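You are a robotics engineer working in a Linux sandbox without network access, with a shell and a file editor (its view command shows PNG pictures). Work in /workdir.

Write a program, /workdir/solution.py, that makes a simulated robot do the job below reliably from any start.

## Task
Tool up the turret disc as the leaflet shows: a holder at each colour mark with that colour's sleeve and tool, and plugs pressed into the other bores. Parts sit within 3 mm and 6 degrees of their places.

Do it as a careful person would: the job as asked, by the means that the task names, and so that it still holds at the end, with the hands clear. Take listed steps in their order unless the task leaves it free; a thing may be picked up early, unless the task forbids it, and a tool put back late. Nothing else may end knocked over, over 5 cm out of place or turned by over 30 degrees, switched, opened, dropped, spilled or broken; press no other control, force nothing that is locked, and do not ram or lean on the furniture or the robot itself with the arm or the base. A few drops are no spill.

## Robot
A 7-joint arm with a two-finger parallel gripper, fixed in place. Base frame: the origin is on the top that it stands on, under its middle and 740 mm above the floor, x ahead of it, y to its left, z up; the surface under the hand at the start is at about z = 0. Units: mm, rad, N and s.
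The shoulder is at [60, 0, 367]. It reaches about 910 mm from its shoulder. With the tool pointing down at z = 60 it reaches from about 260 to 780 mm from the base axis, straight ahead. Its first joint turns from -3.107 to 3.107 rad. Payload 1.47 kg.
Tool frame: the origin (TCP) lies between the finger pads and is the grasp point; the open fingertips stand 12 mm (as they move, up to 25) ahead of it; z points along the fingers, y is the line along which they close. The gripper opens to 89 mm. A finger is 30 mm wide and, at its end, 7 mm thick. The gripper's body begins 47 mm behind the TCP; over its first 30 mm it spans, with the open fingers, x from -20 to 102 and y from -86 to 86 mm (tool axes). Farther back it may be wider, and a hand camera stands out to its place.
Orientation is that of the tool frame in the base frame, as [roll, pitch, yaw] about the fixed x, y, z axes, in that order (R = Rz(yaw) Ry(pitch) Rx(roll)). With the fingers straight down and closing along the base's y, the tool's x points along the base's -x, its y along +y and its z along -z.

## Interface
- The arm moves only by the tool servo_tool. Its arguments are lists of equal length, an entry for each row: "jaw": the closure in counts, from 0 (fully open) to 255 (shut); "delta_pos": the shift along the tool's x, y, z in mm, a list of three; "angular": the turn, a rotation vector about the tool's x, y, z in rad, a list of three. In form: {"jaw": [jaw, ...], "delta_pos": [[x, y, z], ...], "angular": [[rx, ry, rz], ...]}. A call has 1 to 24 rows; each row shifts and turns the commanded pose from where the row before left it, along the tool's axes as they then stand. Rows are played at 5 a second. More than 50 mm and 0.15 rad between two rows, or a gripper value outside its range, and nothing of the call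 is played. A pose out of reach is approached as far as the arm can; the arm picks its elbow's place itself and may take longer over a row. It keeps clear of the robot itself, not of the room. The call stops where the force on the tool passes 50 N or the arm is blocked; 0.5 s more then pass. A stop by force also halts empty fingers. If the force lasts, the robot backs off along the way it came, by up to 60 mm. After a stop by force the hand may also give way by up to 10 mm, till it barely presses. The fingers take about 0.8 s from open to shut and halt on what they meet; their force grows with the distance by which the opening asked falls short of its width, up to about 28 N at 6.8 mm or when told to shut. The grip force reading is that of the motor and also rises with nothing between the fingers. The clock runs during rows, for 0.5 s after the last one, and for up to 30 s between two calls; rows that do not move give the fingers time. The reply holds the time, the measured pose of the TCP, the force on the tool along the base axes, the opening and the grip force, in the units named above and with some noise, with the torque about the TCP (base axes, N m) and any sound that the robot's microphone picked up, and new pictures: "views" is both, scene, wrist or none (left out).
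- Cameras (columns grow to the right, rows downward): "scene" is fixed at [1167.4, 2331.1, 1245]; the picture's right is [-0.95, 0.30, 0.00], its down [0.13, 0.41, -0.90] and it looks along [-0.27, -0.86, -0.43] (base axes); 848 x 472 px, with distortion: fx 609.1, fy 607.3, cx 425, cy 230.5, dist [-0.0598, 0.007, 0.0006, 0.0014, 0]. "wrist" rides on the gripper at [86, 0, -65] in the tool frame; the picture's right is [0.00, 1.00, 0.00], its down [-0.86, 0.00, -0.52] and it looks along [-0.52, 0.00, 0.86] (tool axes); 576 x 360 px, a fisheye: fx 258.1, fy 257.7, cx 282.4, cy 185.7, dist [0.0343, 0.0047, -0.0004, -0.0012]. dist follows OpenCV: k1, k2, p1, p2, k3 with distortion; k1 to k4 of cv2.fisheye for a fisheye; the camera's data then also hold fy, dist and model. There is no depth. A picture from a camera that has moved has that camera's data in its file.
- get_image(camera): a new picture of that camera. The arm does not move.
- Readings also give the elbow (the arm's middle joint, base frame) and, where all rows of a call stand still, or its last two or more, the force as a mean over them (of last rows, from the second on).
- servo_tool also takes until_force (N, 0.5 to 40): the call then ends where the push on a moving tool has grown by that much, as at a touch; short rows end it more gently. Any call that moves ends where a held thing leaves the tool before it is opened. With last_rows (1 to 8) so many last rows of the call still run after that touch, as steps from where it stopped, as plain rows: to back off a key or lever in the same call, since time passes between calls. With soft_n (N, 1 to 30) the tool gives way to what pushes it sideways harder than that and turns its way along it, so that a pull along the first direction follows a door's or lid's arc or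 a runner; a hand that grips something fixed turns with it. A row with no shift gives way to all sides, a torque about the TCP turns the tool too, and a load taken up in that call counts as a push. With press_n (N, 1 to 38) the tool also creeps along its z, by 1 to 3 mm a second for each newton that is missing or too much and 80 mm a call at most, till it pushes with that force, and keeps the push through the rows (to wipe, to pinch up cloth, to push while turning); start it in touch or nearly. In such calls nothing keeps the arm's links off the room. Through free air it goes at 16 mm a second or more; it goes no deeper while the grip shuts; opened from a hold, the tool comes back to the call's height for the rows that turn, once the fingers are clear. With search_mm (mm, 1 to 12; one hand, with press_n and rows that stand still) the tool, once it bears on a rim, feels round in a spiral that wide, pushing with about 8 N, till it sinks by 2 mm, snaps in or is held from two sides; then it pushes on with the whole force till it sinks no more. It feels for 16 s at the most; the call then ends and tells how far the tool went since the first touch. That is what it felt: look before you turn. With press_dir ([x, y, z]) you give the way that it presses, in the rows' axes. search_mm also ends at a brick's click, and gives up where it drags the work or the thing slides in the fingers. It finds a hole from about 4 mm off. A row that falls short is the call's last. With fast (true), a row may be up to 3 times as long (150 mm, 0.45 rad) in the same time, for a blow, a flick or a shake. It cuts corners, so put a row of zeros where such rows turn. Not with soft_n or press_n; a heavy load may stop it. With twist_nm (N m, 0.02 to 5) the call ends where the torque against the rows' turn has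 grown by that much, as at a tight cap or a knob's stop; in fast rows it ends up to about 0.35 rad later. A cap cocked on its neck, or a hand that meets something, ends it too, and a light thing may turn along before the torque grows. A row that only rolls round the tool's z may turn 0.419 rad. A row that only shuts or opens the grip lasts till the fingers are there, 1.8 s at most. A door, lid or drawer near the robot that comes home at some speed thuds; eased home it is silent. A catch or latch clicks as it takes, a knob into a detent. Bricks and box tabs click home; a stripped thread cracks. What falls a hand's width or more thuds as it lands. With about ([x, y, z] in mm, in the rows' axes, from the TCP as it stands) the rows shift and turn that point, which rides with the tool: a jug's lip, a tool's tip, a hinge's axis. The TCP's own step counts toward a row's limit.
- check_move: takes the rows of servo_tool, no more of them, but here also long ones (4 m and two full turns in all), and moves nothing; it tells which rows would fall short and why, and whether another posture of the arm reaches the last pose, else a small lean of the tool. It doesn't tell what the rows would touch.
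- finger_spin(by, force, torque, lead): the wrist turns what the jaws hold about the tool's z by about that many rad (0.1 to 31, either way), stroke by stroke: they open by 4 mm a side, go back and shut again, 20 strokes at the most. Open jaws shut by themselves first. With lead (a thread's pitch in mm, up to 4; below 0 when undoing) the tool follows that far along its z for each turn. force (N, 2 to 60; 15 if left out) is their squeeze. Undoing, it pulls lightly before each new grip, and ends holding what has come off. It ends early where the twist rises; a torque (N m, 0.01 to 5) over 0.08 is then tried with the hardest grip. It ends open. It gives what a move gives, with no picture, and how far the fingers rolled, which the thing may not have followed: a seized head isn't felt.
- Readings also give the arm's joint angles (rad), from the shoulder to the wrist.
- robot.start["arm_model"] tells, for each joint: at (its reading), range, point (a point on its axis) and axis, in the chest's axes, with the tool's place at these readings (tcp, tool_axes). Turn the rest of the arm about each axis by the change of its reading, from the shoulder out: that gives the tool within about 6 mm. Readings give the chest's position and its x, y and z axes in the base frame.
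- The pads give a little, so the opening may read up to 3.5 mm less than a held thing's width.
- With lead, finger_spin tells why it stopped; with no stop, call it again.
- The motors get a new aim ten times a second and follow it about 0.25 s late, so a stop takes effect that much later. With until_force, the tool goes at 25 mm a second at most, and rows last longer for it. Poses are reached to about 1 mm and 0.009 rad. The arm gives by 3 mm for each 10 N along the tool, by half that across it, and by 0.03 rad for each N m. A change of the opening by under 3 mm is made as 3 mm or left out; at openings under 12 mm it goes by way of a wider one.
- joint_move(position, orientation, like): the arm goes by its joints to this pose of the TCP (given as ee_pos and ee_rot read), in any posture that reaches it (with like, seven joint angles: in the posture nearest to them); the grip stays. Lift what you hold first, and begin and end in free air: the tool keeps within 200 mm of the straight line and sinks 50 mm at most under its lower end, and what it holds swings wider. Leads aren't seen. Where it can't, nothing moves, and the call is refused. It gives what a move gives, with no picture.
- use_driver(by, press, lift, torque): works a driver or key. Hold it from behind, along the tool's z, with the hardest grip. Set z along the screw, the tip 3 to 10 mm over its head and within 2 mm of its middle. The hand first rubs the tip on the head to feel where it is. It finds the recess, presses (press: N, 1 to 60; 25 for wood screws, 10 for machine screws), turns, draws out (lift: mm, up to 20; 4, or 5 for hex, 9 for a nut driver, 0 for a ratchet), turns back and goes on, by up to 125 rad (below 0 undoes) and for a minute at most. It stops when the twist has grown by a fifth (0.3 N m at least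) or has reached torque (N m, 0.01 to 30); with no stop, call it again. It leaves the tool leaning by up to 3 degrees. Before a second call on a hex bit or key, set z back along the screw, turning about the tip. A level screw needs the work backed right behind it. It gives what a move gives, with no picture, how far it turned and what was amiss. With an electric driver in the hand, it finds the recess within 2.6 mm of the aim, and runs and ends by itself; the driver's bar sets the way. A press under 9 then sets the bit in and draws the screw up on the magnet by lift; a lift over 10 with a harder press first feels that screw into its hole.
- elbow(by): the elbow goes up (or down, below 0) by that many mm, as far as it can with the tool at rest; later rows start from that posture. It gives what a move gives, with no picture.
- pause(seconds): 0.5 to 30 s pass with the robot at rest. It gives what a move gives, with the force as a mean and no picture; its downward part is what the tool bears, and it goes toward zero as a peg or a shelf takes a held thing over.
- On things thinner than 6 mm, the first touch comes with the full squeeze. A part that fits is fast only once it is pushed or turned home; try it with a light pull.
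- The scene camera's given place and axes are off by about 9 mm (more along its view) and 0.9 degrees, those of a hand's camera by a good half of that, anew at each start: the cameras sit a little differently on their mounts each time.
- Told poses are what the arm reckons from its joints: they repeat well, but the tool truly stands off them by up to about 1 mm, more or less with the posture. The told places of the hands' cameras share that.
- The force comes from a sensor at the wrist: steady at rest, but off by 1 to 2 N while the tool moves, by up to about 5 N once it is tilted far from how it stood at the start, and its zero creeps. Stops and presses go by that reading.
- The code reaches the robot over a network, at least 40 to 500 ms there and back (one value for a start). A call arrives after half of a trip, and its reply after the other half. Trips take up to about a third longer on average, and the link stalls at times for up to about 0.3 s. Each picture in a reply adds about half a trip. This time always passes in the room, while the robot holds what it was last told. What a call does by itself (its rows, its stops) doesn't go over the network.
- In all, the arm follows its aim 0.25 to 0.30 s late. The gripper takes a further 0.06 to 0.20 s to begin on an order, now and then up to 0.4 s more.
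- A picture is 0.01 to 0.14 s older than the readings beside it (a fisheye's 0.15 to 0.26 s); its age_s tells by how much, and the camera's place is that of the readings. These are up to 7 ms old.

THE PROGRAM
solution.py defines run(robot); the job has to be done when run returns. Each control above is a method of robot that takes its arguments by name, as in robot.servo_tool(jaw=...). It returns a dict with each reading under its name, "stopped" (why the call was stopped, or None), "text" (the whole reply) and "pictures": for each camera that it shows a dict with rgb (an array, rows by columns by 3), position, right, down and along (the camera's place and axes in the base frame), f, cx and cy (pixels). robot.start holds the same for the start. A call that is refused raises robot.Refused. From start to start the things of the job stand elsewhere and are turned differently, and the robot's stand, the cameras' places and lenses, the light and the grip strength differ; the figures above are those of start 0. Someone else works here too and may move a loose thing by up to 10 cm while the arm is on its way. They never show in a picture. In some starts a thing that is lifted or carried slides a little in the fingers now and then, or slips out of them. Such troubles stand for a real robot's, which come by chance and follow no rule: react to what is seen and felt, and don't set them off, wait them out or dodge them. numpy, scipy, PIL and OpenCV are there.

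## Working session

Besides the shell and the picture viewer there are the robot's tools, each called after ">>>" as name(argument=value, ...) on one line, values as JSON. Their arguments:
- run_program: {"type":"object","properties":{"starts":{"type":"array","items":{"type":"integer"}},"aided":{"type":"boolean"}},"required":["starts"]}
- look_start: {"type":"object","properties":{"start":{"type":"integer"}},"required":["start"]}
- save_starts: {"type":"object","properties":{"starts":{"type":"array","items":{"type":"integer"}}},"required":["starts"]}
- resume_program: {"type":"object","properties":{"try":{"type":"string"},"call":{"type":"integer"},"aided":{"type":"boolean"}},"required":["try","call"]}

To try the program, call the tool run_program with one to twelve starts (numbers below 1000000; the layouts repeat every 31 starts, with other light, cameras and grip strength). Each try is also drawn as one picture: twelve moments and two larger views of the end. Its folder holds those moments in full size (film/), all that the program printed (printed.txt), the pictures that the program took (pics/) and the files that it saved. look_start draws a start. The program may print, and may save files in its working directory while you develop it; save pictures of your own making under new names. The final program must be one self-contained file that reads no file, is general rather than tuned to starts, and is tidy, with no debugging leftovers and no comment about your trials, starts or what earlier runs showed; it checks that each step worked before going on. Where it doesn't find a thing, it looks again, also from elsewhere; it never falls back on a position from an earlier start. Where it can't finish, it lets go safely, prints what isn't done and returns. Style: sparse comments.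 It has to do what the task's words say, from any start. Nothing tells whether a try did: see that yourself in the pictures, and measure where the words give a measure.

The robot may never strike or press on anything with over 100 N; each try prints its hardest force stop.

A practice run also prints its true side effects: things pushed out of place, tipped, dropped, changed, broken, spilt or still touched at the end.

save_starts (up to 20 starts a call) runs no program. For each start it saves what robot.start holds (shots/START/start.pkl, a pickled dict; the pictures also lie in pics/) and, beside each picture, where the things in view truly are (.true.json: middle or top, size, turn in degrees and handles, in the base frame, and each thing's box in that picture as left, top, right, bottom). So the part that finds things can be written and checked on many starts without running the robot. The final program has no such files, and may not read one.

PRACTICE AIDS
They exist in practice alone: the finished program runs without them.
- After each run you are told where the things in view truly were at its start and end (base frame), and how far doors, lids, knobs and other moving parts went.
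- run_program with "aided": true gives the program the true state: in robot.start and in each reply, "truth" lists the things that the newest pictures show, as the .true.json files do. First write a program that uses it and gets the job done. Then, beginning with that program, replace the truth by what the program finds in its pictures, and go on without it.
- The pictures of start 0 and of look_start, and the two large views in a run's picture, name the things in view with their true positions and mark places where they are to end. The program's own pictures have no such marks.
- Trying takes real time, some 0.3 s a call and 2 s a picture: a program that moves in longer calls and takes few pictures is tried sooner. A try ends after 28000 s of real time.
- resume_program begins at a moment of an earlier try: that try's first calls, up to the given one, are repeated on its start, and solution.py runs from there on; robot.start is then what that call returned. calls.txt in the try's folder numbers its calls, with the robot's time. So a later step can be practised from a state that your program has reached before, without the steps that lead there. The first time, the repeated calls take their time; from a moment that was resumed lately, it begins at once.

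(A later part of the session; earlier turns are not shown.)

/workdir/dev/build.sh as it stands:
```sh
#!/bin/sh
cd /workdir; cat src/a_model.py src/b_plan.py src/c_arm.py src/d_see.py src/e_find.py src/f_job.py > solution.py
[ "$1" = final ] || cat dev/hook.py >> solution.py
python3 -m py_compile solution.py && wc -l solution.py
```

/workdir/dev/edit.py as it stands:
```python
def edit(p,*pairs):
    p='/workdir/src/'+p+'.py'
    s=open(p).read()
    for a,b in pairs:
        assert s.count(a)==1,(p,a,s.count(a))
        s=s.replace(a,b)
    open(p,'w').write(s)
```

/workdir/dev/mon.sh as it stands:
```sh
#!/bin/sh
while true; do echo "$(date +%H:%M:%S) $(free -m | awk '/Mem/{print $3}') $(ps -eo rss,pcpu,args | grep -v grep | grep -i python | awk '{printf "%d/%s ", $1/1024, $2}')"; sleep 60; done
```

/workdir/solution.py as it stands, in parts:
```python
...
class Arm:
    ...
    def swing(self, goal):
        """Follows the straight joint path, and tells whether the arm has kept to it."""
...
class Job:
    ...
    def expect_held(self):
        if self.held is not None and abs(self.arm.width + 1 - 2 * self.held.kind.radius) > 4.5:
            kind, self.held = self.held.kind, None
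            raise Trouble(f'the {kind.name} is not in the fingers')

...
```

```bash
cd /workdir && ls runs | tail -30; for s in 35 38 114; do echo "--- $s"; grep -n -B3 -A12 -m1 -E "leaves|left the|slip|not in the fingers" runs/018_start$s/log.txt | cut -c1-330; done; cat dev/edit.py dev/offjob.py; ps aux | grep mon.sh | head -2
```

```text
013_start18
013_start23
014_start15
014_start3
014_start33
014_start48
014_start5
014_start52
014_start54
014_start82
015_start113
015_start46
015_start56
015_start62
015_start64
015_start78
015_start79
015_start83
015_start85
016_start113
017_start113
018_start109
018_start114
018_start32
018_start35
018_start37
018_start38
018_start39
018_start77
018_start93
--- 35
42-        put  yaw 25 tz [ 0.  0. -1.] w 42 lift 20 c 0.3 q [ 0.4  0.1 -0.   2.7 -0.   0.3 -0. ] out [0. 0. 1.] away [0. 0. 1.]
43-  75  192.2   refit v21 blanking plug [ 0.4 -0.4  0. ] ang 0.0 0.92
44-  78  198.1   refit v22 blanking plug [-0.1  0.1  0. ] ang 0.0 0.89
45:  83  208.5     stop: the held thing left the tool; the commanded pose is now the measured one ['heard: thud'] [384.5 175.6 178.2] F [-1.   0.8 -0.5] w 0.0
46-  83  208.5     miss [-20.8 -46.7 -12.8] q [ 0.55 -0.06 -0.06  2.6   0.    0.61 -0.04] time: 208.5 | ee_pos: [384.5, 175.6, 178.2] | ee_rot: [-3.138, 0.003, 0.529] | contact_force: [-1.0, 0.8, -0.5] | moment: [-0.1, -0.12, 0.01] | width: 0.0 | grasp_force: 21.1 | joint angles: [0.55, -0.059, -0.056, 2.595, 0.0, 0.609, -0.035]
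47-  83  208.5   !! expect_at the hand met something on its way
48-  83  208.5   !! swing the hand met something on its way
49-  83  208.5   !! fit the hand met something on its way
50-  83  208.5 set down blanking plug f[ 330.2 -359.9    0. ] a[0. 0. 1.] s0.00
51-  85  213.5   !! set_down the blanking plug is not in the fingers
52-  85  213.5 SURVEY
53- 123  292.0 review 1
54- 123  292.0 loose 31s True 15 
55-        core drill f[ 209.8 -163.2    6. ] a[0. 0. 1.] s0.76 
56-        twist drill f[ 249.2 -124.5    6. ] a[0. 0. 1.] s0.73 
57-        reamer f[287.7 -85.1   6. ] a[0. 0. 1.] s0.89 
--- 38
134-        put  yaw 90 tz [ 0.  0. -1.] w 58 lift 44 c 0.1 q [ 1.1 -0.  -0.   2.9  0.   0.2 -0.5] out [0. 0. 1.] away [0. 0. 1.]
135- 198  409.2   refit v44 tool holder [-0.3 -0.5  0. ] ang 0.0 0.75
136- 201  414.2   refit v45 tool holder [-0.   0.1  0. ] ang 0.0 0.61
137: 205  422.9     stop: the held thing left the tool; the commanded pose is now the measured one ['heard: thud'] [425.  521.2 212.9] F [-0.2  0.3  0.9] w 4.5
138- 207  426.6   !! fit the tool holder is not in the fingers
139- 207  426.6 SURVEY
140- 240  485.0 review 6
141- 240  485.0 loose 23s True 13 
142-        core drill f[ 314.1 -117.7    6. ] a[0. 0. 1.] s0.73 
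143-        twist drill f[313.8 -62.    6. ] a[0. 0. 1.] s0.71 
144-        reamer f[313.9  -7.5   6. ] a[0. 0. 1.] s0.89 
145-        spot drill f[314.1  47.3   6. ] a[0. 0. 1.] s0.80 
146-        tool holder f[412.5 641.6  70.6] a[ 0.032  0.038 -0.999] s0.84 
147-        tool holder f[281.5 550.7   6. ] a[0. 0. 1.] s0.81 
148-        blue sleeve f[244.6 -90.1   6. ] a[0. 0. 1.] s0.80 
149-        green sleeve f[244.3 -34.8   6. ] a[0. 0. 1.] s0.89 
--- 114
179-        put  yaw 120 tz [-0.   0.1 -1. ] w 35 lift 35 c 0.8 q [ 0.7 -0.2 -0.   3.   0.2  0.4 -1.6] out [0. 0. 1.] away [0. 0. 1.]
180- 266  510.6   refit v59 green sleeve [-0.5 -0.1  0. ] ang 0.0 1.01
181- 269  515.3   refit v60 green sleeve [-0.  -0.6  0. ] ang 0.0 0.84
182: 271  518.8     stop: stopped in row 6: the held thing left the tool; the commanded pose is now the measured one [] [241.2 -33.8  86.6] F [ 0.   0.4 -0.4] w 0.0
183- 273  523.4   !! pick the green sleeve is not in the fingers
184- 273  523.4   !! fit the green sleeve is not in the fingers
185- 273  523.4 SURVEY
186- 308  583.8 review 9
187- 308  583.8 loose 14s True 13 
188-        core drill f[ 311.4 -117.9    6. ] a[0. 0. 1.] s0.83 
189-        twist drill f[311.7 -62.6   6. ] a[0. 0. 1.] s0.85 
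190-        reamer f[311.7  -7.7   6. ] a[0. 0. 1.] s0.97 
191-        spot drill f[311.7  46.9   6. ] a[0. 0. 1.] s0.89 
192-        green sleeve f[241.5 -34.6   6. ] a[0. 0. 1.] s1.01 
193-        red sleeve f[301.3 103.7   9.5] a[0.794 0.599 0.104] s0.89
194- 308  583.8 == STEP green sleeve 2
def edit(p,*pairs):
    p='/workdir/src/'+p+'.py'
    s=open(p).read()
    for a,b in pairs:
        assert s.count(a)==1,(p,a,s.count(a))
        s=s.replace(a,b)
    open(p,'w').write(s)
# a Job without a robot, from a logged view
from rv import *
import types
J=load_src('a_model','b_plan','c_arm','d_see','e_find','f_job')
def job_at(name,k=None,where=None):
    d,vs=run_views(name); v=vs[k] if k is not None else [v for v in vs if where(v)][-1]
    st=dict(d['start']); st['pictures']={'wrist':vs[0].lens,'scene':{'position':[1167,2331,1245]}}
    job=J.Job(types.SimpleNamespace(start=st)); KK={q.name:q for q in (J.PLUG,J.HOLDER)+J.SLEEVES+J.TOOLS}
    job.fixtures=[J.Solid(f.centre,f.axes,f.half,f.round,f.margin) for f in d['fix']]; job.unknown=[]
    job.disc=J.Disc(*d['disc']); job.bench=d['bench']; job.tool_rack=d['rack']
    job.body=[f for f in job.fixtures if abs(f.half[0]-DISC_FLAT)<1e-6]; marks=job.disc.marks
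    job.steps=([(J.PLUG,k) for k in range(8) if k not in marks.values()]+[(J.HOLDER,k) for k in marks.values()]+[(kind,marks[kind.colour]) for kind in J.SLEEVES+J.TOOLS])
    job.loose=[J.Part(KK[p.kind.name],p.foot,p.axis) for p in v.loose]
    job.seated={(KK[n],b):job.seat((KK[n],b)) for n,b in v.o['seated']}
    return job,d,vs
agent     3509  0.0  0.1   5392  4260 ?        S    19:58   0:00 /bin/sh dev/mon.sh
agent     7542  0.0  0.0   4320  2676 ?        S    23:15   0:00 grep mon.sh
```

View /workdir/start0/pics/000_scene.png

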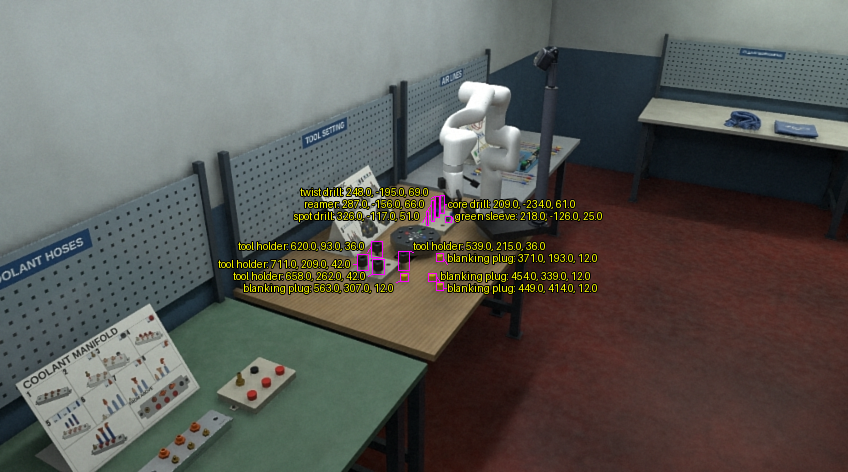

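```bash
cd /workdir/dev && python3 - <<'E'
from edit import edit
edit('f_job',("""                on_course = self.arm.swing(joints)
                self.expect_held()
                if not on_course:
                    break
""","""                try:
                    if not self.arm.swing(joints):
                        break
                finally:
                    self.expect_held()
"""))
E
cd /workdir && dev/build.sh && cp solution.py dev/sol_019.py
```

```text
1892 solution.py
```

>>> run_program(starts=[133,134,136,137,138,142,143,146,148], aided=true)

```text
start 133: the program ran to its end; ended at 885 s after 461 calls; force stops 0; side effects: none; picture: runs/019_start133/film.png
truly, at the start (base frame, mm): tool holder middle [700.0, -230.0, 42.0], turned 180.0 degrees; red sleeve middle [235.0, -165.0, 19.0], turned -42.0 degrees; spot drill middle [198.0, -263.0, 51.0], turned -180.0 degrees; tool holder middle [620.0, -230.0, 42.0], turned 180.0 degrees; green sleeve middle [115.0, -193.0, 25.0], turned -180.0 degrees; reamer middle [143.0, -263.0, 66.0], turned 180.0 degrees; tool holder middle [676.0, -382.0, 36.0], turned 127.0 degrees; blue sleeve middle [60.0, -193.0, 25.0], turned -180.0 degrees; twist drill middle [88.0, -263.0, 69.0], turned -180.0 degrees; tool holder middle [620.0, -305.0, 42.0], turned 180.0 degrees; core drill middle [33.0, -263.0, 61.0], turned 180.0 degrees; blanking plug middle [769.0, -156.0, 12.0], turned 26.0 degrees; blanking plug middle [689.0, -42.0, 12.0], turned -17.0 degrees; blanking plug middle [677.0, -159.0, 12.0], turned -174.0 degrees; blanking plug middle [614.0, -38.0, 12.0], turned -127.0 degrees
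truly, at the end (base frame, mm): tool holder middle [474.0, -218.0, 66.0], turned 112.0 degrees; red sleeve middle [400.0, -292.0, 93.0], turned -101.0 degrees; spot drill middle [400.0, -292.0, 117.0], turned -160.0 degrees; tool holder middle [400.0, -292.0, 66.0], turned -150.0 degrees; green sleeve middle [326.0, -219.0, 93.0], turned -93.0 degrees; reamer middle [326.0, -219.0, 132.0], turned -145.0 degrees; tool holder middle [326.0, -218.0, 66.0], turned 80.0 degrees; blue sleeve middle [400.0, -144.0, 93.0], turned -77.0 degrees; twist drill middle [400.0, -144.0, 135.0], turned -120.0 degrees; tool holder middle [400.0, -144.0, 66.0], turned -155.0 degrees; core drill middle [474.0, -218.0, 127.0], turned -65.0 degrees; blanking plug middle [452.0, -270.0, 66.0], turned -20.0 degrees; blanking plug middle [452.0, -166.0, 66.0], turned -36.0 degrees; blanking plug middle [348.0, -166.0, 66.0], turned -114.0 degrees; blanking plug middle [348.0, -270.0, 66.0], turned -168.0 degrees; leaflet middle [282.0, -492.0, 133.0], turned 161.0 degrees
Trying again: the spot drill is not in its place.
The disc is tooled up.

start 134: the program ran to its end; ended at 928 s after 472 calls; force stops 0; side effects: none; picture: runs/019_start134/film.png
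truly, at the start (base frame, mm): tool holder middle [650.0, -231.0, 42.0], turned 180.0 degrees; red sleeve middle [283.0, -93.0, 19.0], turned -61.0 degrees; spot drill middle [147.0, -263.0, 51.0], turned 180.0 degrees; tool holder middle [570.0, -231.0, 42.0], turned 180.0 degrees; green sleeve middle [65.0, -193.0, 25.0], turned 180.0 degrees; reamer middle [92.0, -263.0, 66.0], turned 180.0 degrees; tool holder middle [650.0, -306.0, 42.0], turned 180.0 degrees; blue sleeve middle [10.0, -193.0, 25.0], turned 180.0 degrees; twist drill middle [37.0, -263.0, 69.0], turned 180.0 degrees; tool holder middle [570.0, -306.0, 42.0], turned 180.0 degrees; core drill middle [-18.0, -263.0, 61.0], turned 180.0 degrees; blanking plug middle [774.0, -132.0, 12.0], turned 120.0 degrees; blanking plug middle [578.0, -79.0, 12.0], turned 126.0 degrees; blanking plug middle [632.0, -166.0, 12.0], turned -164.0 degrees; blanking plug middle [460.0, -119.0, 12.0], turned 103.0 degrees; leaflet middle [286.0, -488.0, 133.0], turned 176.0 degrees
truly, at the end (base frame, mm): tool holder middle [350.0, -292.0, 66.0], turned -149.0 degrees; red sleeve middle [350.0, -292.0, 93.0], turned -47.0 degrees; spot drill middle [350.0, -292.0, 117.0], turned -155.0 degrees; tool holder middle [350.0, -144.0, 66.0], turned -135.0 degrees; green sleeve middle [276.0, -217.0, 93.0], turned -96.0 degrees; reamer middle [276.0, -217.0, 132.0], turned -140.0 degrees; tool holder middle [276.0, -218.0, 66.0], turned 119.0 degrees; blue sleeve middle [350.0, -144.0, 93.0], turned -155.0 degrees; twist drill middle [349.0, -144.0, 135.0], turned -110.0 degrees; tool holder middle [424.0, -218.0, 66.0], turned 126.0 degrees; core drill middle [424.0, -218.0, 127.0], turned -65.0 degrees; blanking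 plug middle [402.0, -270.0, 66.0], turned 97.0 degrees; blanking plug middle [402.0, -166.0, 66.0], turned 111.0 degrees; blanking plug middle [298.0, -270.0, 66.0], turned -125.0 degrees; blanking plug middle [298.0, -166.0, 66.0], turned 39.0 degrees; leaflet middle [286.0, -488.0, 133.0], turned 176.0 degrees
Trying again: the blanking plug is not where it was.
The disc is tooled up.

start 136: the program ran to its end; ended at 1835 s after 736 calls; force stops 0; side effects: none; picture: runs/019_start136/film.png
truly, at the start (base frame, mm): tool holder middle [780.0, -264.0, 36.0], turned -128.0 degrees; red sleeve middle [120.0, -193.0, 25.0], turned 180.0 degrees; spot drill middle [147.0, -263.0, 51.0], turned 180.0 degrees; tool holder middle [570.0, -231.0, 42.0], turned 180.0 degrees; green sleeve middle [65.0, -193.0, 25.0], turned 180.0 degrees; reamer middle [92.0, -263.0, 66.0], turned 180.0 degrees; tool holder middle [650.0, -306.0, 42.0], turned 180.0 degrees; twist drill middle [37.0, -263.0, 69.0], turned 180.0 degrees; tool holder middle [570.0, -306.0, 42.0], turned 180.0 degrees; core drill middle [-18.0, -263.0, 61.0], turned 180.0 degrees; blanking plug middle [763.0, -132.0, 12.0], turned -8.0 degrees; blanking plug middle [542.0, 2.0, 12.0], turned -121.0 degrees; blanking plug middle [604.0, -148.0, 12.0], turned 32.0 degrees; blanking plug middle [423.0, 1.0, 12.0], turned -100.0 degrees; leaflet middle [218.0, -454.0, 133.0], turned 164.0 degrees
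truly, at the end (base frame, mm): tool holder middle [350.0, -144.0, 66.0], turned -127.0 degrees; red sleeve middle [120.0, -193.0, 25.0], turned 179.0 degrees; spot drill middle [147.0, -263.0, 51.0], turned 180.0 degrees; tool holder middle [350.0, -292.0, 66.0], turned -140.0 degrees; green sleeve middle [93.0, -201.0, 36.0], turned -162.0 degrees; reamer middle [92.0, -263.0, 66.0], turned 180.0 degrees; tool holder middle [424.0, -218.0, 66.0], turned 120.0 degrees; blue sleeve middle [350.0, -144.0, 93.0], turned 132.0 degrees; twist drill middle [37.0, -263.0, 69.0], turned 180.0 degrees; tool holder middle [276.0, -218.0, 66.0], turned 125.0 degrees; core drill middle [-18.0, -263.0, 61.0], turned 180.0 degrees; blanking plug middle [402.0, -270.0, 66.0], turned -38.0 degrees; blanking plug middle [298.0, -166.0, 66.0], turned -163.0 degrees; blanking plug middle [402.0, -166.0, 66.0], turned 76.0 degrees; blanking plug middle [298.0, -270.0, 66.0], turned -151.0 degrees; leaflet middle [218.0, -454.0, 133.0], turned 164.0 degrees
Trying again: the green sleeve is not in the fingers.
Trying again: no green sleeve is to be seen.
Trying again: the green sleeve cannot be reached where it is.
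Trying again: no green sleeve is to be seen.
Trying again: no green sleeve is to be seen.
Trying again: no green sleeve is to be seen.
Trying again: no green sleeve is to be seen.
Trying again: the green sleeve cannot be reached where it is.
Stopped: the green sleeve could not be fitted.
Not done: green sleeve in bore 3, red sleeve in bore 1, core drill in bore 7, twist drill in bore 5, reamer in bore 3, spot drill in bore 1

start 137: the program ran to its end; ended at 1435 s after 637 calls; force stops 0; side effects: none; picture: runs/019_start137/film.png
truly, at the start (base frame, mm): tool holder middle [700.0, -281.0, 42.0], turned 180.0 degrees; red sleeve middle [170.0, -243.0, 25.0], turned 180.0 degrees; spot drill middle [197.0, -313.0, 51.0], turned 180.0 degrees; tool holder middle [620.0, -281.0, 42.0], turned 180.0 degrees; green sleeve middle [115.0, -243.0, 25.0], turned 180.0 degrees; reamer middle [142.0, -313.0, 66.0], turned 180.0 degrees; tool holder middle [700.0, -356.0, 42.0], turned 180.0 degrees; blue sleeve middle [36.0, -415.0, 19.0], turned 79.0 degrees; twist drill middle [87.0, -313.0, 69.0], turned 180.0 degrees; tool holder middle [571.0, -398.0, 36.0], turned 171.0 degrees; core drill middle [32.0, -313.0, 61.0], turned 180.0 degrees; blanking plug middle [808.0, -253.0, 12.0], turned -10.0 degrees; blanking plug middle [603.0, -6.0, 12.0], turned -173.0 degrees; blanking plug middle [618.0, -118.0, 12.0], turned 152.0 degrees; blanking plug middle [484.0, -172.0, 12.0], turned -157.0 degrees
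truly, at the end (base frame, mm): tool holder middle [326.0, -268.0, 66.0], turned 141.0 degrees; red sleeve middle [170.0, -243.0, 25.0], turned 180.0 degrees; spot drill middle [197.0, -313.0, 51.0], turned 180.0 degrees; tool holder middle [400.0, -342.0, 66.0], turned -161.0 degrees; green sleeve middle [115.0, -243.0, 25.0], turned 180.0 degrees; reamer middle [142.0, -313.0, 66.0], turned 180.0 degrees; tool holder middle [400.0, -194.0, 66.0], turned -155.0 degrees; blue sleeve middle [36.0, -415.0, 19.0], turned 79.0 degrees; twist drill middle [87.0, -313.0, 69.0], turned 180.0 degrees; tool holder middle [563.0, -491.0, 22.0], turned 89.0 degrees; core drill middle [32.0, -313.0, 61.0], turned 180.0 degrees; blanking plug middle [452.0, -320.0, 66.0], turned -29.0 degrees; blanking plug middle [348.0, -216.0, 66.0], turned 153.0 degrees; blanking plug middle [348.0, -320.0, 66.0], turned 112.0 degrees; blanking plug middle [452.0, -216.0, 66.0], turned 129.0 degrees; leaflet middle [302.0, -463.0, 133.0], turned -180.0 degrees
Trying again: the tool holder is not where it was.
Trying again: the tool holder is not where it was.
Trying again: the tool holder is not where it was.
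Trying again: the tool holder cannot be reached where it is.
Trying again: the tool holder cannot be reached where it is.
Stopped: the tool holder could not be fitted.
Not done: tool holder in bore 7, blue sleeve in bore 5, green sleeve in bore 3, red sleeve in bore 1, core drill in bore 7, twist drill in bore 5, reamer in bore 3, spot drill in bore 1

start 138: the program ran to its end; ended at 805 s after 458 calls; force stops 0; side effects: none; picture: runs/019_start138/film.png
truly, at the start (base frame, mm): tool holder middle [664.0, -288.0, 36.0], turned 167.0 degrees; red sleeve middle [148.0, -181.0, 19.0], turned -59.0 degrees; spot drill middle [47.0, -313.0, 51.0], turned 180.0 degrees; tool holder middle [470.0, -281.0, 42.0], turned 180.0 degrees; green sleeve middle [-35.0, -243.0, 25.0], turned 180.0 degrees; reamer middle [-8.0, -313.0, 66.0], turned 180.0 degrees; tool holder middle [550.0, -356.0, 42.0], turned 180.0 degrees; blue sleeve middle [-90.0, -243.0, 25.0], turned 180.0 degrees; twist drill middle [-63.0, -313.0, 69.0], turned 180.0 degrees; core drill middle [-118.0, -313.0, 61.0], turned 180.0 degrees; blanking plug middle [649.0, -173.0, 12.0], turned 15.0 degrees; blanking plug middle [530.0, -99.0, 12.0], turned -73.0 degrees; blanking plug middle [463.0, -76.0, 12.0], turned -68.0 degrees; blanking plug middle [344.0, -107.0, 12.0], turned -73.0 degrees; leaflet middle [219.0, -497.0, 133.0], turned -162.0 degrees
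truly, at the end (base frame, mm): tool holder middle [250.0, -342.0, 66.0], turned -173.0 degrees; red sleeve middle [250.0, -342.0, 93.0], turned 97.0 degrees; spot drill middle [250.0, -342.0, 117.0], turned -150.0 degrees; tool holder middle [176.0, -268.0, 66.0], turned 130.0 degrees; green sleeve middle [176.0, -268.0, 93.0], turned -113.0 degrees; reamer middle [176.0, -268.0, 132.0], turned -145.0 degrees; tool holder middle [250.0, -194.0, 66.0], turned -150.0 degrees; blue sleeve middle [250.0, -195.0, 93.0], turned -92.0 degrees; twist drill middle [250.0, -195.0, 135.0], turned -80.0 degrees; tool holder middle [324.0, -268.0, 66.0], turned 150.0 degrees; core drill middle [324.0, -268.0, 127.0], turned -76.0 degrees; blanking plug middle [302.0, -216.0, 66.0], turned -9.0 degrees; blanking plug middle [198.0, -320.0, 66.0], turned -128.0 degrees; blanking plug middle [198.0, -216.0, 66.0], turned -117.0 degrees; blanking plug middle [302.0, -320.0, 66.0], turned -118.0 degrees; leaflet middle [219.0, -497.0, 133.0], turned -162.0 degrees
Trying again: the spot drill is not in its place.
The disc is tooled up.

start 142: the program ran to its end; ended at 880 s after 456 calls; force stops 0; side effects: none; picture: runs/019_start142/film.png
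truly, at the start (base frame, mm): tool holder middle [650.0, -281.0, 42.0], turned 180.0 degrees; red sleeve middle [186.0, -278.0, 23.0], turned -127.0 degrees; spot drill middle [147.0, -313.0, 51.0], turned 180.0 degrees; tool holder middle [570.0, -281.0, 42.0], turned 180.0 degrees; green sleeve middle [65.0, -243.0, 25.0], turned 180.0 degrees; reamer middle [92.0, -313.0, 66.0], turned 180.0 degrees; tool holder middle [647.0, -411.0, 36.0], turned 104.0 degrees; blue sleeve middle [10.0, -243.0, 25.0], turned 180.0 degrees; twist drill middle [37.0, -313.0, 69.0], turned 180.0 degrees; tool holder middle [570.0, -356.0, 42.0], turned 180.0 degrees; core drill middle [-18.0, -313.0, 61.0], turned 180.0 degrees; blanking plug middle [757.0, -224.0, 12.0], turned 19.0 degrees; blanking plug middle [618.0, -189.0, 12.0], turned 75.0 degrees; blanking plug middle [541.0, -192.0, 12.0], turned 168.0 degrees; blanking plug middle [479.0, -191.0, 12.0], turned -87.0 degrees
truly, at the end (base frame, mm): tool holder middle [350.0, -194.0, 66.0], turned -160.0 degrees; red sleeve middle [350.0, -342.0, 93.0], turned -72.0 degrees; spot drill middle [350.0, -342.0, 117.0], turned -155.0 degrees; tool holder middle [350.0, -342.0, 66.0], turned -150.0 degrees; green sleeve middle [276.0, -267.0, 93.0], turned -140.0 degrees; reamer middle [276.0, -267.0, 132.0], turned -145.0 degrees; tool holder middle [424.0, -268.0, 66.0], turned 64.0 degrees; blue sleeve middle [350.0, -194.0, 93.0], turned -90.0 degrees; twist drill middle [350.0, -194.0, 135.0], turned -120.0 degrees; tool holder middle [276.0, -268.0, 66.0], turned 130.0 degrees; core drill middle [424.0, -268.0, 127.0], turned -70.0 degrees; blanking plug middle [402.0, -216.0, 66.0], turned 8.0 degrees; blanking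 plug middle [402.0, -320.0, 66.0], turned 84.0 degrees; blanking plug middle [298.0, -216.0, 66.0], turned 178.0 degrees; blanking plug middle [298.0, -320.0, 66.0], turned -155.0 degrees
Trying again: the blanking plug is not where it was.
The disc is tooled up.

start 143: the program ran to its end; ended at 798 s after 425 calls; force stops 0; side effects: none; picture: runs/019_start143/film.png
truly, at the start (base frame, mm): tool holder middle [550.0, -281.0, 42.0], turned 180.0 degrees; red sleeve middle [20.0, -243.0, 25.0], turned 180.0 degrees; spot drill middle [47.0, -313.0, 51.0], turned 180.0 degrees; tool holder middle [470.0, -281.0, 42.0], turned 180.0 degrees; green sleeve middle [-35.0, -243.0, 25.0], turned 180.0 degrees; reamer middle [-8.0, -313.0, 66.0], turned 180.0 degrees; tool holder middle [558.0, -453.0, 36.0], turned -10.0 degrees; blue sleeve middle [-157.0, -318.0, 19.0], turned 7.0 degrees; twist drill middle [-63.0, -313.0, 69.0], turned 180.0 degrees; tool holder middle [470.0, -356.0, 42.0], turned 180.0 degrees; core drill middle [-118.0, -313.0, 61.0], turned 180.0 degrees; blanking plug middle [684.0, -296.0, 12.0], turned -116.0 degrees; blanking plug middle [525.0, -111.0, 12.0], turned 15.0 degrees; blanking plug middle [419.0, -64.0, 12.0], turned -169.0 degrees; blanking plug middle [362.0, -86.0, 12.0], turned -66.0 degrees
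truly, at the end (base frame, mm): tool holder middle [324.0, -268.0, 66.0], turned 125.0 degrees; red sleeve middle [249.0, -342.0, 93.0], turned -127.0 degrees; spot drill middle [249.0, -342.0, 117.0], turned -150.0 degrees; tool holder middle [250.0, -194.0, 66.0], turned -149.0 degrees; green sleeve middle [176.0, -268.0, 93.0], turned -110.0 degrees; reamer middle [176.0, -268.0, 132.0], turned -144.0 degrees; tool holder middle [176.0, -268.0, 66.0], turned -60.0 degrees; blue sleeve middle [250.0, -193.0, 93.0], turned 145.0 degrees; twist drill middle [250.0, -193.0, 135.0], turned -80.0 degrees; tool holder middle [250.0, -342.0, 66.0], turned -130.0 degrees; core drill middle [324.0, -268.0, 127.0], turned -81.0 degrees; blanking plug middle [302.0, -320.0, 66.0], turned -146.0 degrees; blanking plug middle [198.0, -216.0, 66.0], turned -29.0 degrees; blanking plug middle [198.0, -320.0, 66.0], turned 130.0 degrees; blanking plug middle [302.0, -216.0, 66.0], turned -92.0 degrees; leaflet middle [240.0, -549.0, 133.0], turned -178.0 degrees
The disc is tooled up.

start 146: the program ran to its end; ended at 770 s after 427 calls; force stops 0; side effects: none; picture: runs/019_start146/film.png
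truly, at the start (base frame, mm): tool holder middle [658.0, 332.0, 42.0], turned -135.0 degrees; red sleeve middle [257.0, -16.0, 25.0], turned -135.0 degrees; spot drill middle [326.0, -46.0, 51.0], turned -135.0 degrees; tool holder middle [601.0, 276.0, 42.0], turned -135.0 degrees; green sleeve middle [218.0, -55.0, 25.0], turned -135.0 degrees; reamer middle [287.0, -85.0, 66.0], turned -135.0 degrees; tool holder middle [711.0, 279.0, 42.0], turned -135.0 degrees; blue sleeve middle [311.0, -227.0, 19.0], turned 140.0 degrees; twist drill middle [248.0, -124.0, 69.0], turned -135.0 degrees; tool holder middle [734.0, 207.0, 36.0], turned -155.0 degrees; core drill middle [209.0, -163.0, 61.0], turned -135.0 degrees; blanking plug middle [630.0, 430.0, 12.0], turned -173.0 degrees; blanking plug middle [539.0, 457.0, 12.0], turned -121.0 degrees; blanking plug middle [494.0, 366.0, 12.0], turned 16.0 degrees; blanking plug middle [419.0, 291.0, 12.0], turned 6.0 degrees
truly, at the end (base frame, mm): tool holder middle [385.0, 181.0, 66.0], turned -86.0 degrees; red sleeve middle [490.0, 76.0, 93.0], turned -175.0 degrees; spot drill middle [490.0, 77.0, 117.0], turned -115.0 degrees; tool holder middle [489.0, 76.0, 66.0], turned -121.0 degrees; green sleeve middle [385.0, 77.0, 93.0], turned 139.0 degrees; reamer middle [385.0, 77.0, 132.0], turned -135.0 degrees; tool holder middle [489.0, 181.0, 66.0], turned 158.0 degrees; blue sleeve middle [384.0, 181.0, 93.0], turned 143.0 degrees; twist drill middle [384.0, 181.0, 135.0], turned -90.0 degrees; tool holder middle [385.0, 76.0, 66.0], turned -160.0 degrees; core drill middle [489.0, 181.0, 127.0], turned -20.0 degrees; blanking plug middle [363.0, 129.0, 66.0], turned 143.0 degrees; blanking plug middle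 [511.0, 129.0, 66.0], turned -151.0 degrees; blanking plug middle [437.0, 203.0, 66.0], turned 6.0 degrees; blanking plug middle [437.0, 55.0, 66.0], turned -45.0 degrees; leaflet middle [557.0, -117.0, 133.0], turned -138.0 degrees
The disc is tooled up.

start 148: the program ran to its end; ended at 966 s after 427 calls; force stops 0; side effects: none; picture: runs/019_start148/film.png
truly, at the start (base frame, mm): tool holder middle [700.0, -231.0, 42.0], turned 180.0 degrees; red sleeve middle [170.0, -193.0, 25.0], turned 180.0 degrees; spot drill middle [197.0, -263.0, 51.0], turned 180.0 degrees; tool holder middle [620.0, -231.0, 42.0], turned 180.0 degrees; green sleeve middle [115.0, -193.0, 25.0], turned 180.0 degrees; reamer middle [142.0, -263.0, 66.0], turned 180.0 degrees; tool holder middle [700.0, -306.0, 42.0], turned 180.0 degrees; twist drill middle [87.0, -263.0, 69.0], turned 180.0 degrees; tool holder middle [620.0, -306.0, 42.0], turned 180.0 degrees; core drill middle [32.0, -263.0, 61.0], turned 180.0 degrees; blanking plug middle [723.0, -10.0, 12.0], turned 37.0 degrees; blanking plug middle [581.0, -135.0, 12.0], turned 99.0 degrees; blanking plug middle [664.0, -99.0, 12.0], turned -38.0 degrees; blanking plug middle [524.0, -128.0, 12.0], turned 18.0 degrees
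truly, at the end (base frame, mm): tool holder middle [326.0, -218.0, 66.0], turned 140.0 degrees; red sleeve middle [400.0, -292.0, 93.0], turned -151.0 degrees; spot drill middle [400.0, -292.0, 117.0], turned -160.0 degrees; tool holder middle [400.0, -292.0, 66.0], turned -146.0 degrees; green sleeve middle [326.0, -218.0, 93.0], turned -91.0 degrees; reamer middle [326.0, -218.0, 132.0], turned -149.0 degrees; tool holder middle [400.0, -144.0, 66.0], turned -155.0 degrees; blue sleeve middle [400.0, -144.0, 93.0], turned -76.0 degrees; twist drill middle [400.0, -144.0, 135.0], turned -126.0 degrees; tool holder middle [474.0, -218.0, 66.0], turned 125.0 degrees; core drill middle [474.0, -218.0, 127.0], turned -60.0 degrees; blanking plug middle [452.0, -270.0, 66.0], turned 2.0 degrees; blanking plug middle [348.0, -166.0, 66.0], turned 79.0 degrees; blanking plug middle [452.0, -166.0, 66.0], turned -54.0 degrees; blanking plug middle [348.0, -270.0, 66.0], turned -47.0 degrees; leaflet middle [334.0, -443.0, 133.0], turned -166.0 degrees
The disc is tooled up.
```

```bash
cd /workdir && grep -n "STEP" runs/019_start137/log.txt | head -30; awk '/STEP tool holder/{n++} n>=3' runs/019_start137/log.txt | grep -v -E "^ +(core|twist|reamer|spot|blue|green|red) " | cut -c1-260 | head -120
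```

```text
18:  40   73.4 == STEP blanking plug 1
38:  68  154.1 == STEP blanking plug 3
58:  96  203.2 == STEP blanking plug 5
78: 124  251.5 == STEP blanking plug 7
96: 155  307.6 == STEP tool holder 0
112: 174  343.0 == STEP tool holder 2
133: 216  414.2 == STEP tool holder 2
149: 239  486.2 == STEP tool holder 4
165: 263  528.1 == STEP tool holder 6
181: 317  644.1 == STEP tool holder 6
197: 369  766.9 == STEP tool holder 6
216: 415  875.7 == STEP tool holder 6
235: 461  983.3 == STEP tool holder 6
251: 513 1102.7 == STEP tool holder 6
267: 564 1223.6 == STEP tool holder 6
280: 599 1313.6 == STEP tool holder 6
 216  414.2 == STEP tool holder 2
 216  414.2 pick tool holder f[ 701.  -280.7    6. ] a[0. 0. 1.] s0.74 
        held tool holder f[ 0.   0.  70.5] a[ 0.  0. -1.] s0.00 short 0.0 cost 0.6 
        pick yaw -50 tz [ 0.  0. -1.] w 58 lift 26 c 0.4 q [-0.4  1.2 -0.   0.9  0.   1.   0.5] out [0. 0. 1.] away [0. 0. 1.] 
        put  yaw -85 tz [ 0.  0. -1.] w 58 lift 44 c 0.2 q [-0.8  0.2 -0.   2.6 -0.   0.3  0.7] out [0. 0. 1.] away [0. 0. 1.]
 220  452.1   refit v57 tool holder [-1.   0.3  0. ] ang 0.0 0.76
 223  456.8   refit v58 tool holder [-0.3  0.1  0. ] ang 0.0 0.63
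 230  468.9   held v59 dfoot [-0.5 -0.1  0.3] dhead [-0.1 -0.1  0.4] ang -0.4 0.77 w 42.3 0s
 230  468.9   drift v59 [ 0.  -0.1  0. ]
 232  473.1   held v60 dfoot [-0.1 -0.   0.3] dhead [-0.  -0.   0.3] ang -0.0 0.71 w 42.3 0s
 232  473.1   drift v60 [-0.  -0.2 -0.1]
 236  480.7     stop: stopped in row 18: the force on the tool changed by as much as was asked; the commanded pose now lies on the r [] [ 325.8 -268.2  101.6] F [ 0.   0.3 -3.3] w 42.3
 236  480.7   inserted foot [-0.  -0.2  0.4] F [ 0.   0.3 -3.3]
 239  486.2   drift v61 [-0.1 -0.  -0. ]
 239  486.2   seen proud -0.9 v61 0.69
 239  486.2 fit done 97s
 239  486.2 == STEP tool holder 4
 239  486.2 pick tool holder f[ 700.6 -356.6    6. ] a[0. 0. 1.] s0.70 
        held tool holder f[-3.8  0.  70.4] a[ 0.07   0.    -0.998] s0.00 short 0.0 cost 0.8 
        pick yaw -30 tz [ 0.1 -0.  -1. ] w 58 lift 26 c 0.4 q [-0.5  1.3 -0.   0.7 -0.   1.1  0. ] out [0. 0. 1.] away [0. 0. 1.] 
        put  yaw -5 tz [ 0.1 -0.  -1. ] w 58 lift 44 c 0.2 q [-0.5  0.2  0.   2.6  0.1  0.3 -0.5] out [0. 0. 1.] away [0. 0. 1.]
 244  493.7   refit v62 tool holder [-0.8  1.4  0. ] ang 0.0 0.72
 247  498.5   refit v63 tool holder [-0.1 -0.3  0. ] ang 0.0 0.62
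 254  510.8   held v64 dfoot [ 0.6 -1.   0.7] dhead [ 0.1 -0.9  0.6] ang 0.5 0.70 w 44.1 0s
 254  510.8   drift v64 [0.3 0.1 0.4]
 256  515.0   held v65 dfoot [ 0.4 -0.1  0.3] dhead [ 0.1 -0.1  0.3] ang 0.4 0.65 w 44.1 0s
 256  515.0   drift v65 [ 0.1 -0.1  0.3]
 260  522.7     stop: stopped in row 18: the force on the tool changed by as much as was asked; the commanded pose now lies on the r [] [ 400.  -194.4  101.3] F [ 0.1  0.2 -3.2] w 44.1
 260  522.7   inserted foot [ 0.4  0.2 -0.4] F [ 0.1  0.2 -3.2]
 263  528.1   drift v66 [ 0.1 -0.2  0.4]
 263  528.1   seen proud -2.4 v66 0.72
 263  528.1 fit done 68s
 263  528.1 == STEP tool holder 6
 263  528.1 PUSH tool holder f[ 546.6 -468.9   72.6] a[ 0.083 -0.144 -0.986] s0.56 [ -0. -45.   0.] [ 555.3 -385.5   30.3] yaw 163 tz [-0.2  0.1 -1. ] w 0 lift 0 c 4.2 q [-0.5  1.2 -0.3  1.   0.2  1.2  2.7] out [0. 0. 1.] away [0. 0. 1.]
 263  528.1   peek
 268  558.9   refit v67 tool holder [1.8 1.9 0. ] ang 0.9 0.53
 278  579.9 SURVEY
 317  644.1 review 7
 317  644.1 loose 46s True 15 
        tool holder f[ 546.9 -469.7   72.1] a[ 0.074 -0.131 -0.989] s0.55 
 317  644.1 fit done 214s
 317  644.1 == STEP tool holder 6
 317  644.1 PUSH tool holder f[ 546.9 -469.7   72.1] a[ 0.074 -0.131 -0.989] s0.55 [ -0. -45.   0.] [ 555.3 -385.8   30.3] yaw 163 tz [-0.2  0.1 -1. ] w 0 lift 0 c 4.1 q [-0.5  1.2 -0.3  1.   0.2  1.2  2.7] out [0. 0. 1.] away [0. 0. 1.]
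 317  644.1   peek
 320  680.5   refit v83 tool holder [2.  2.4 0.1] ang 0.8 0.52
 330  702.0 SURVEY
 369  766.9 review 7
 369  766.9 loose 39s True 15 
        tool holder f[ 548.  -470.6   70.3] a[ 0.06  -0.134 -0.989] s0.53 
 369  766.9 fit done 235s
 369  766.9 == STEP tool holder 6
 369  766.9 pick tool holder f[ 548.  -470.6   70.3] a[ 0.06  -0.134 -0.989] s0.53 
        held tool holder f[ 32.2   0.  -21.6] a[-0.707  0.     0.707] s0.00 short 0.0 cost 11.7 
        pick yaw -144 tz [-0.5 -0.6 -0.7] w 51 lift 6 c 2.5 q [-0.4  1.4 -0.3  0.8 -0.6  1.2  2.2] out [0.7 0.7 0.3] away [0.4 0.  0.9] 
        put  yaw -0 tz [-0.7 -0.  -0.7] w 58 lift 6 c 0.2 q [-0.   1.1 -0.   1.3 -0.   1.5 -0. ] out [0. 0. 1.] away [0. 0. 1.]
 375  808.8   refit v99 tool holder [-0.3  0.7 -0. ] ang 0.3 0.25
 375  808.8   !! pick the tool holder is not where it was
 375  808.8   !! fit the tool holder is not where it was
 375  808.8 SURVEY
 415  875.7 review 7
 415  875.7 loose 50s True 15 
        tool holder f[ 547.8 -470.1   70.9] a[ 0.064 -0.137 -0.988] s0.54 
 415  875.7 == STEP tool holder 6
 415  875.7 pick tool holder f[ 547.8 -470.1   70.9] a[ 0.064 -0.137 -0.988] s0.54 
        held tool holder f[ 32.2   0.  -21.6] a[-0.707  0.     0.707] s0.00 short 0.0 cost 11.7 
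        pick yaw -144 tz [-0.5 -0.6 -0.7] w 51 lift 6 c 2.5 q [-0.4  1.4 -0.3  0.8 -0.6  1.2  2.3] out [0.7 0.7 0.3] away [0.4 0.  0.9] 
        put  yaw -0 tz [-0.7 -0.  -0.7] w 58 lift 6 c 0.2 q [-0.   1.1 -0.   1.3 -0.   1.5 -0. ] out [0. 0. 1.] away [0. 0. 1.]
 421  917.6   refit v115 tool holder [-0.1  0.5 -0. ] ang 0.2 0.24
 421  917.6   !! pick the tool holder is not where it was
 421  917.6   !! fit the tool holder is not where it was
 421  917.6 SURVEY
 461  983.3 review 7
 461  983.3 loose 47s True 15 
        tool holder f[ 545.7 -467.    72.9] a[ 0.093 -0.167 -0.982] s0.55 
 461  983.3 == STEP tool holder 6
 461  983.3 PUSH tool holder f[ 545.7 -467.    72.9] a[ 0.093 -0.167 -0.982] s0.55 [ -0. -45.   0.] [ 554.8 -384.5   30.3] yaw 163 tz [-0.2  0.1 -1. ] w 0 lift 0 c 3.9 q [-0.5  1.2 -0.3  1.   0.2  1.2  2.7] out [0. 0. 1.] away [0. 0. 1.]
 461  983.3   peek
 464 1019.7   refit v131 tool holder [ 2.4  0.8 -0. ] ang 1.8 0.53
 474 1040.8 SURVEY
 513 1102.7 review 7
 513 1102.7 loose 43s True 15 
        tool holder f[ 502.1 -462.4    9.4] a[ 0.965 -0.127  0.229] s0.65 
 513 1102.7 fit done 207s
 513 1102.7 == STEP tool holder 6
 513 1102.7 PUSH tool holder f[ 502.1 -462.4    9.4] a[ 0.965 -0.127  0.229] s0.65 [-22.5 -39.    0. ] [ 572.6 -412.    40.1] yaw 43 tz [-0.4 -0.3 -0.9] w 0 lift 0 c 6.2 q [-0.4  1.2 -0.2  1.  -0.3  1.1 -1.1] out [0. 0. 1.] away [0. 0. 1.]
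 513 1102.7   peek
 516 1138.2   refit v147 tool holder [ 0.   0.6 -0. ] ang 9.2 0.41
 525 1158.1 SURVEY
 564 1223.6 review 7
 564 1223.6 loose 28s True 15 
        tool holder f[ 489.9 -490.    22. ] a[ 1.    -0.019  0.   ] s0.85 
 564 1223.6 fit done 201s
 564 1223.6 == STEP tool holder 6
 564 1223.6   !! fit the tool holder cannot be reached where it is
 564 1223.6 SURVEY
 599 1313.6 review 7
 599 1313.6 loose 28s True 15 
        tool holder f[ 490.  -489.8   22. ] a[ 1.    -0.026  0.   ] s0.83 
 599 1313.6 == STEP tool holder 6
 599 1313.6   !! fit the tool holder cannot be reached where it is
 599 1313.6 SURVEY
 634 1398.9 review 7
 634 1398.9 loose 29s True 15 
        tool holder f[ 490.  -490.4   22. ] a[ 1.    -0.019  0.   ] s0.86 
 637 1434.5 END 2704s
```

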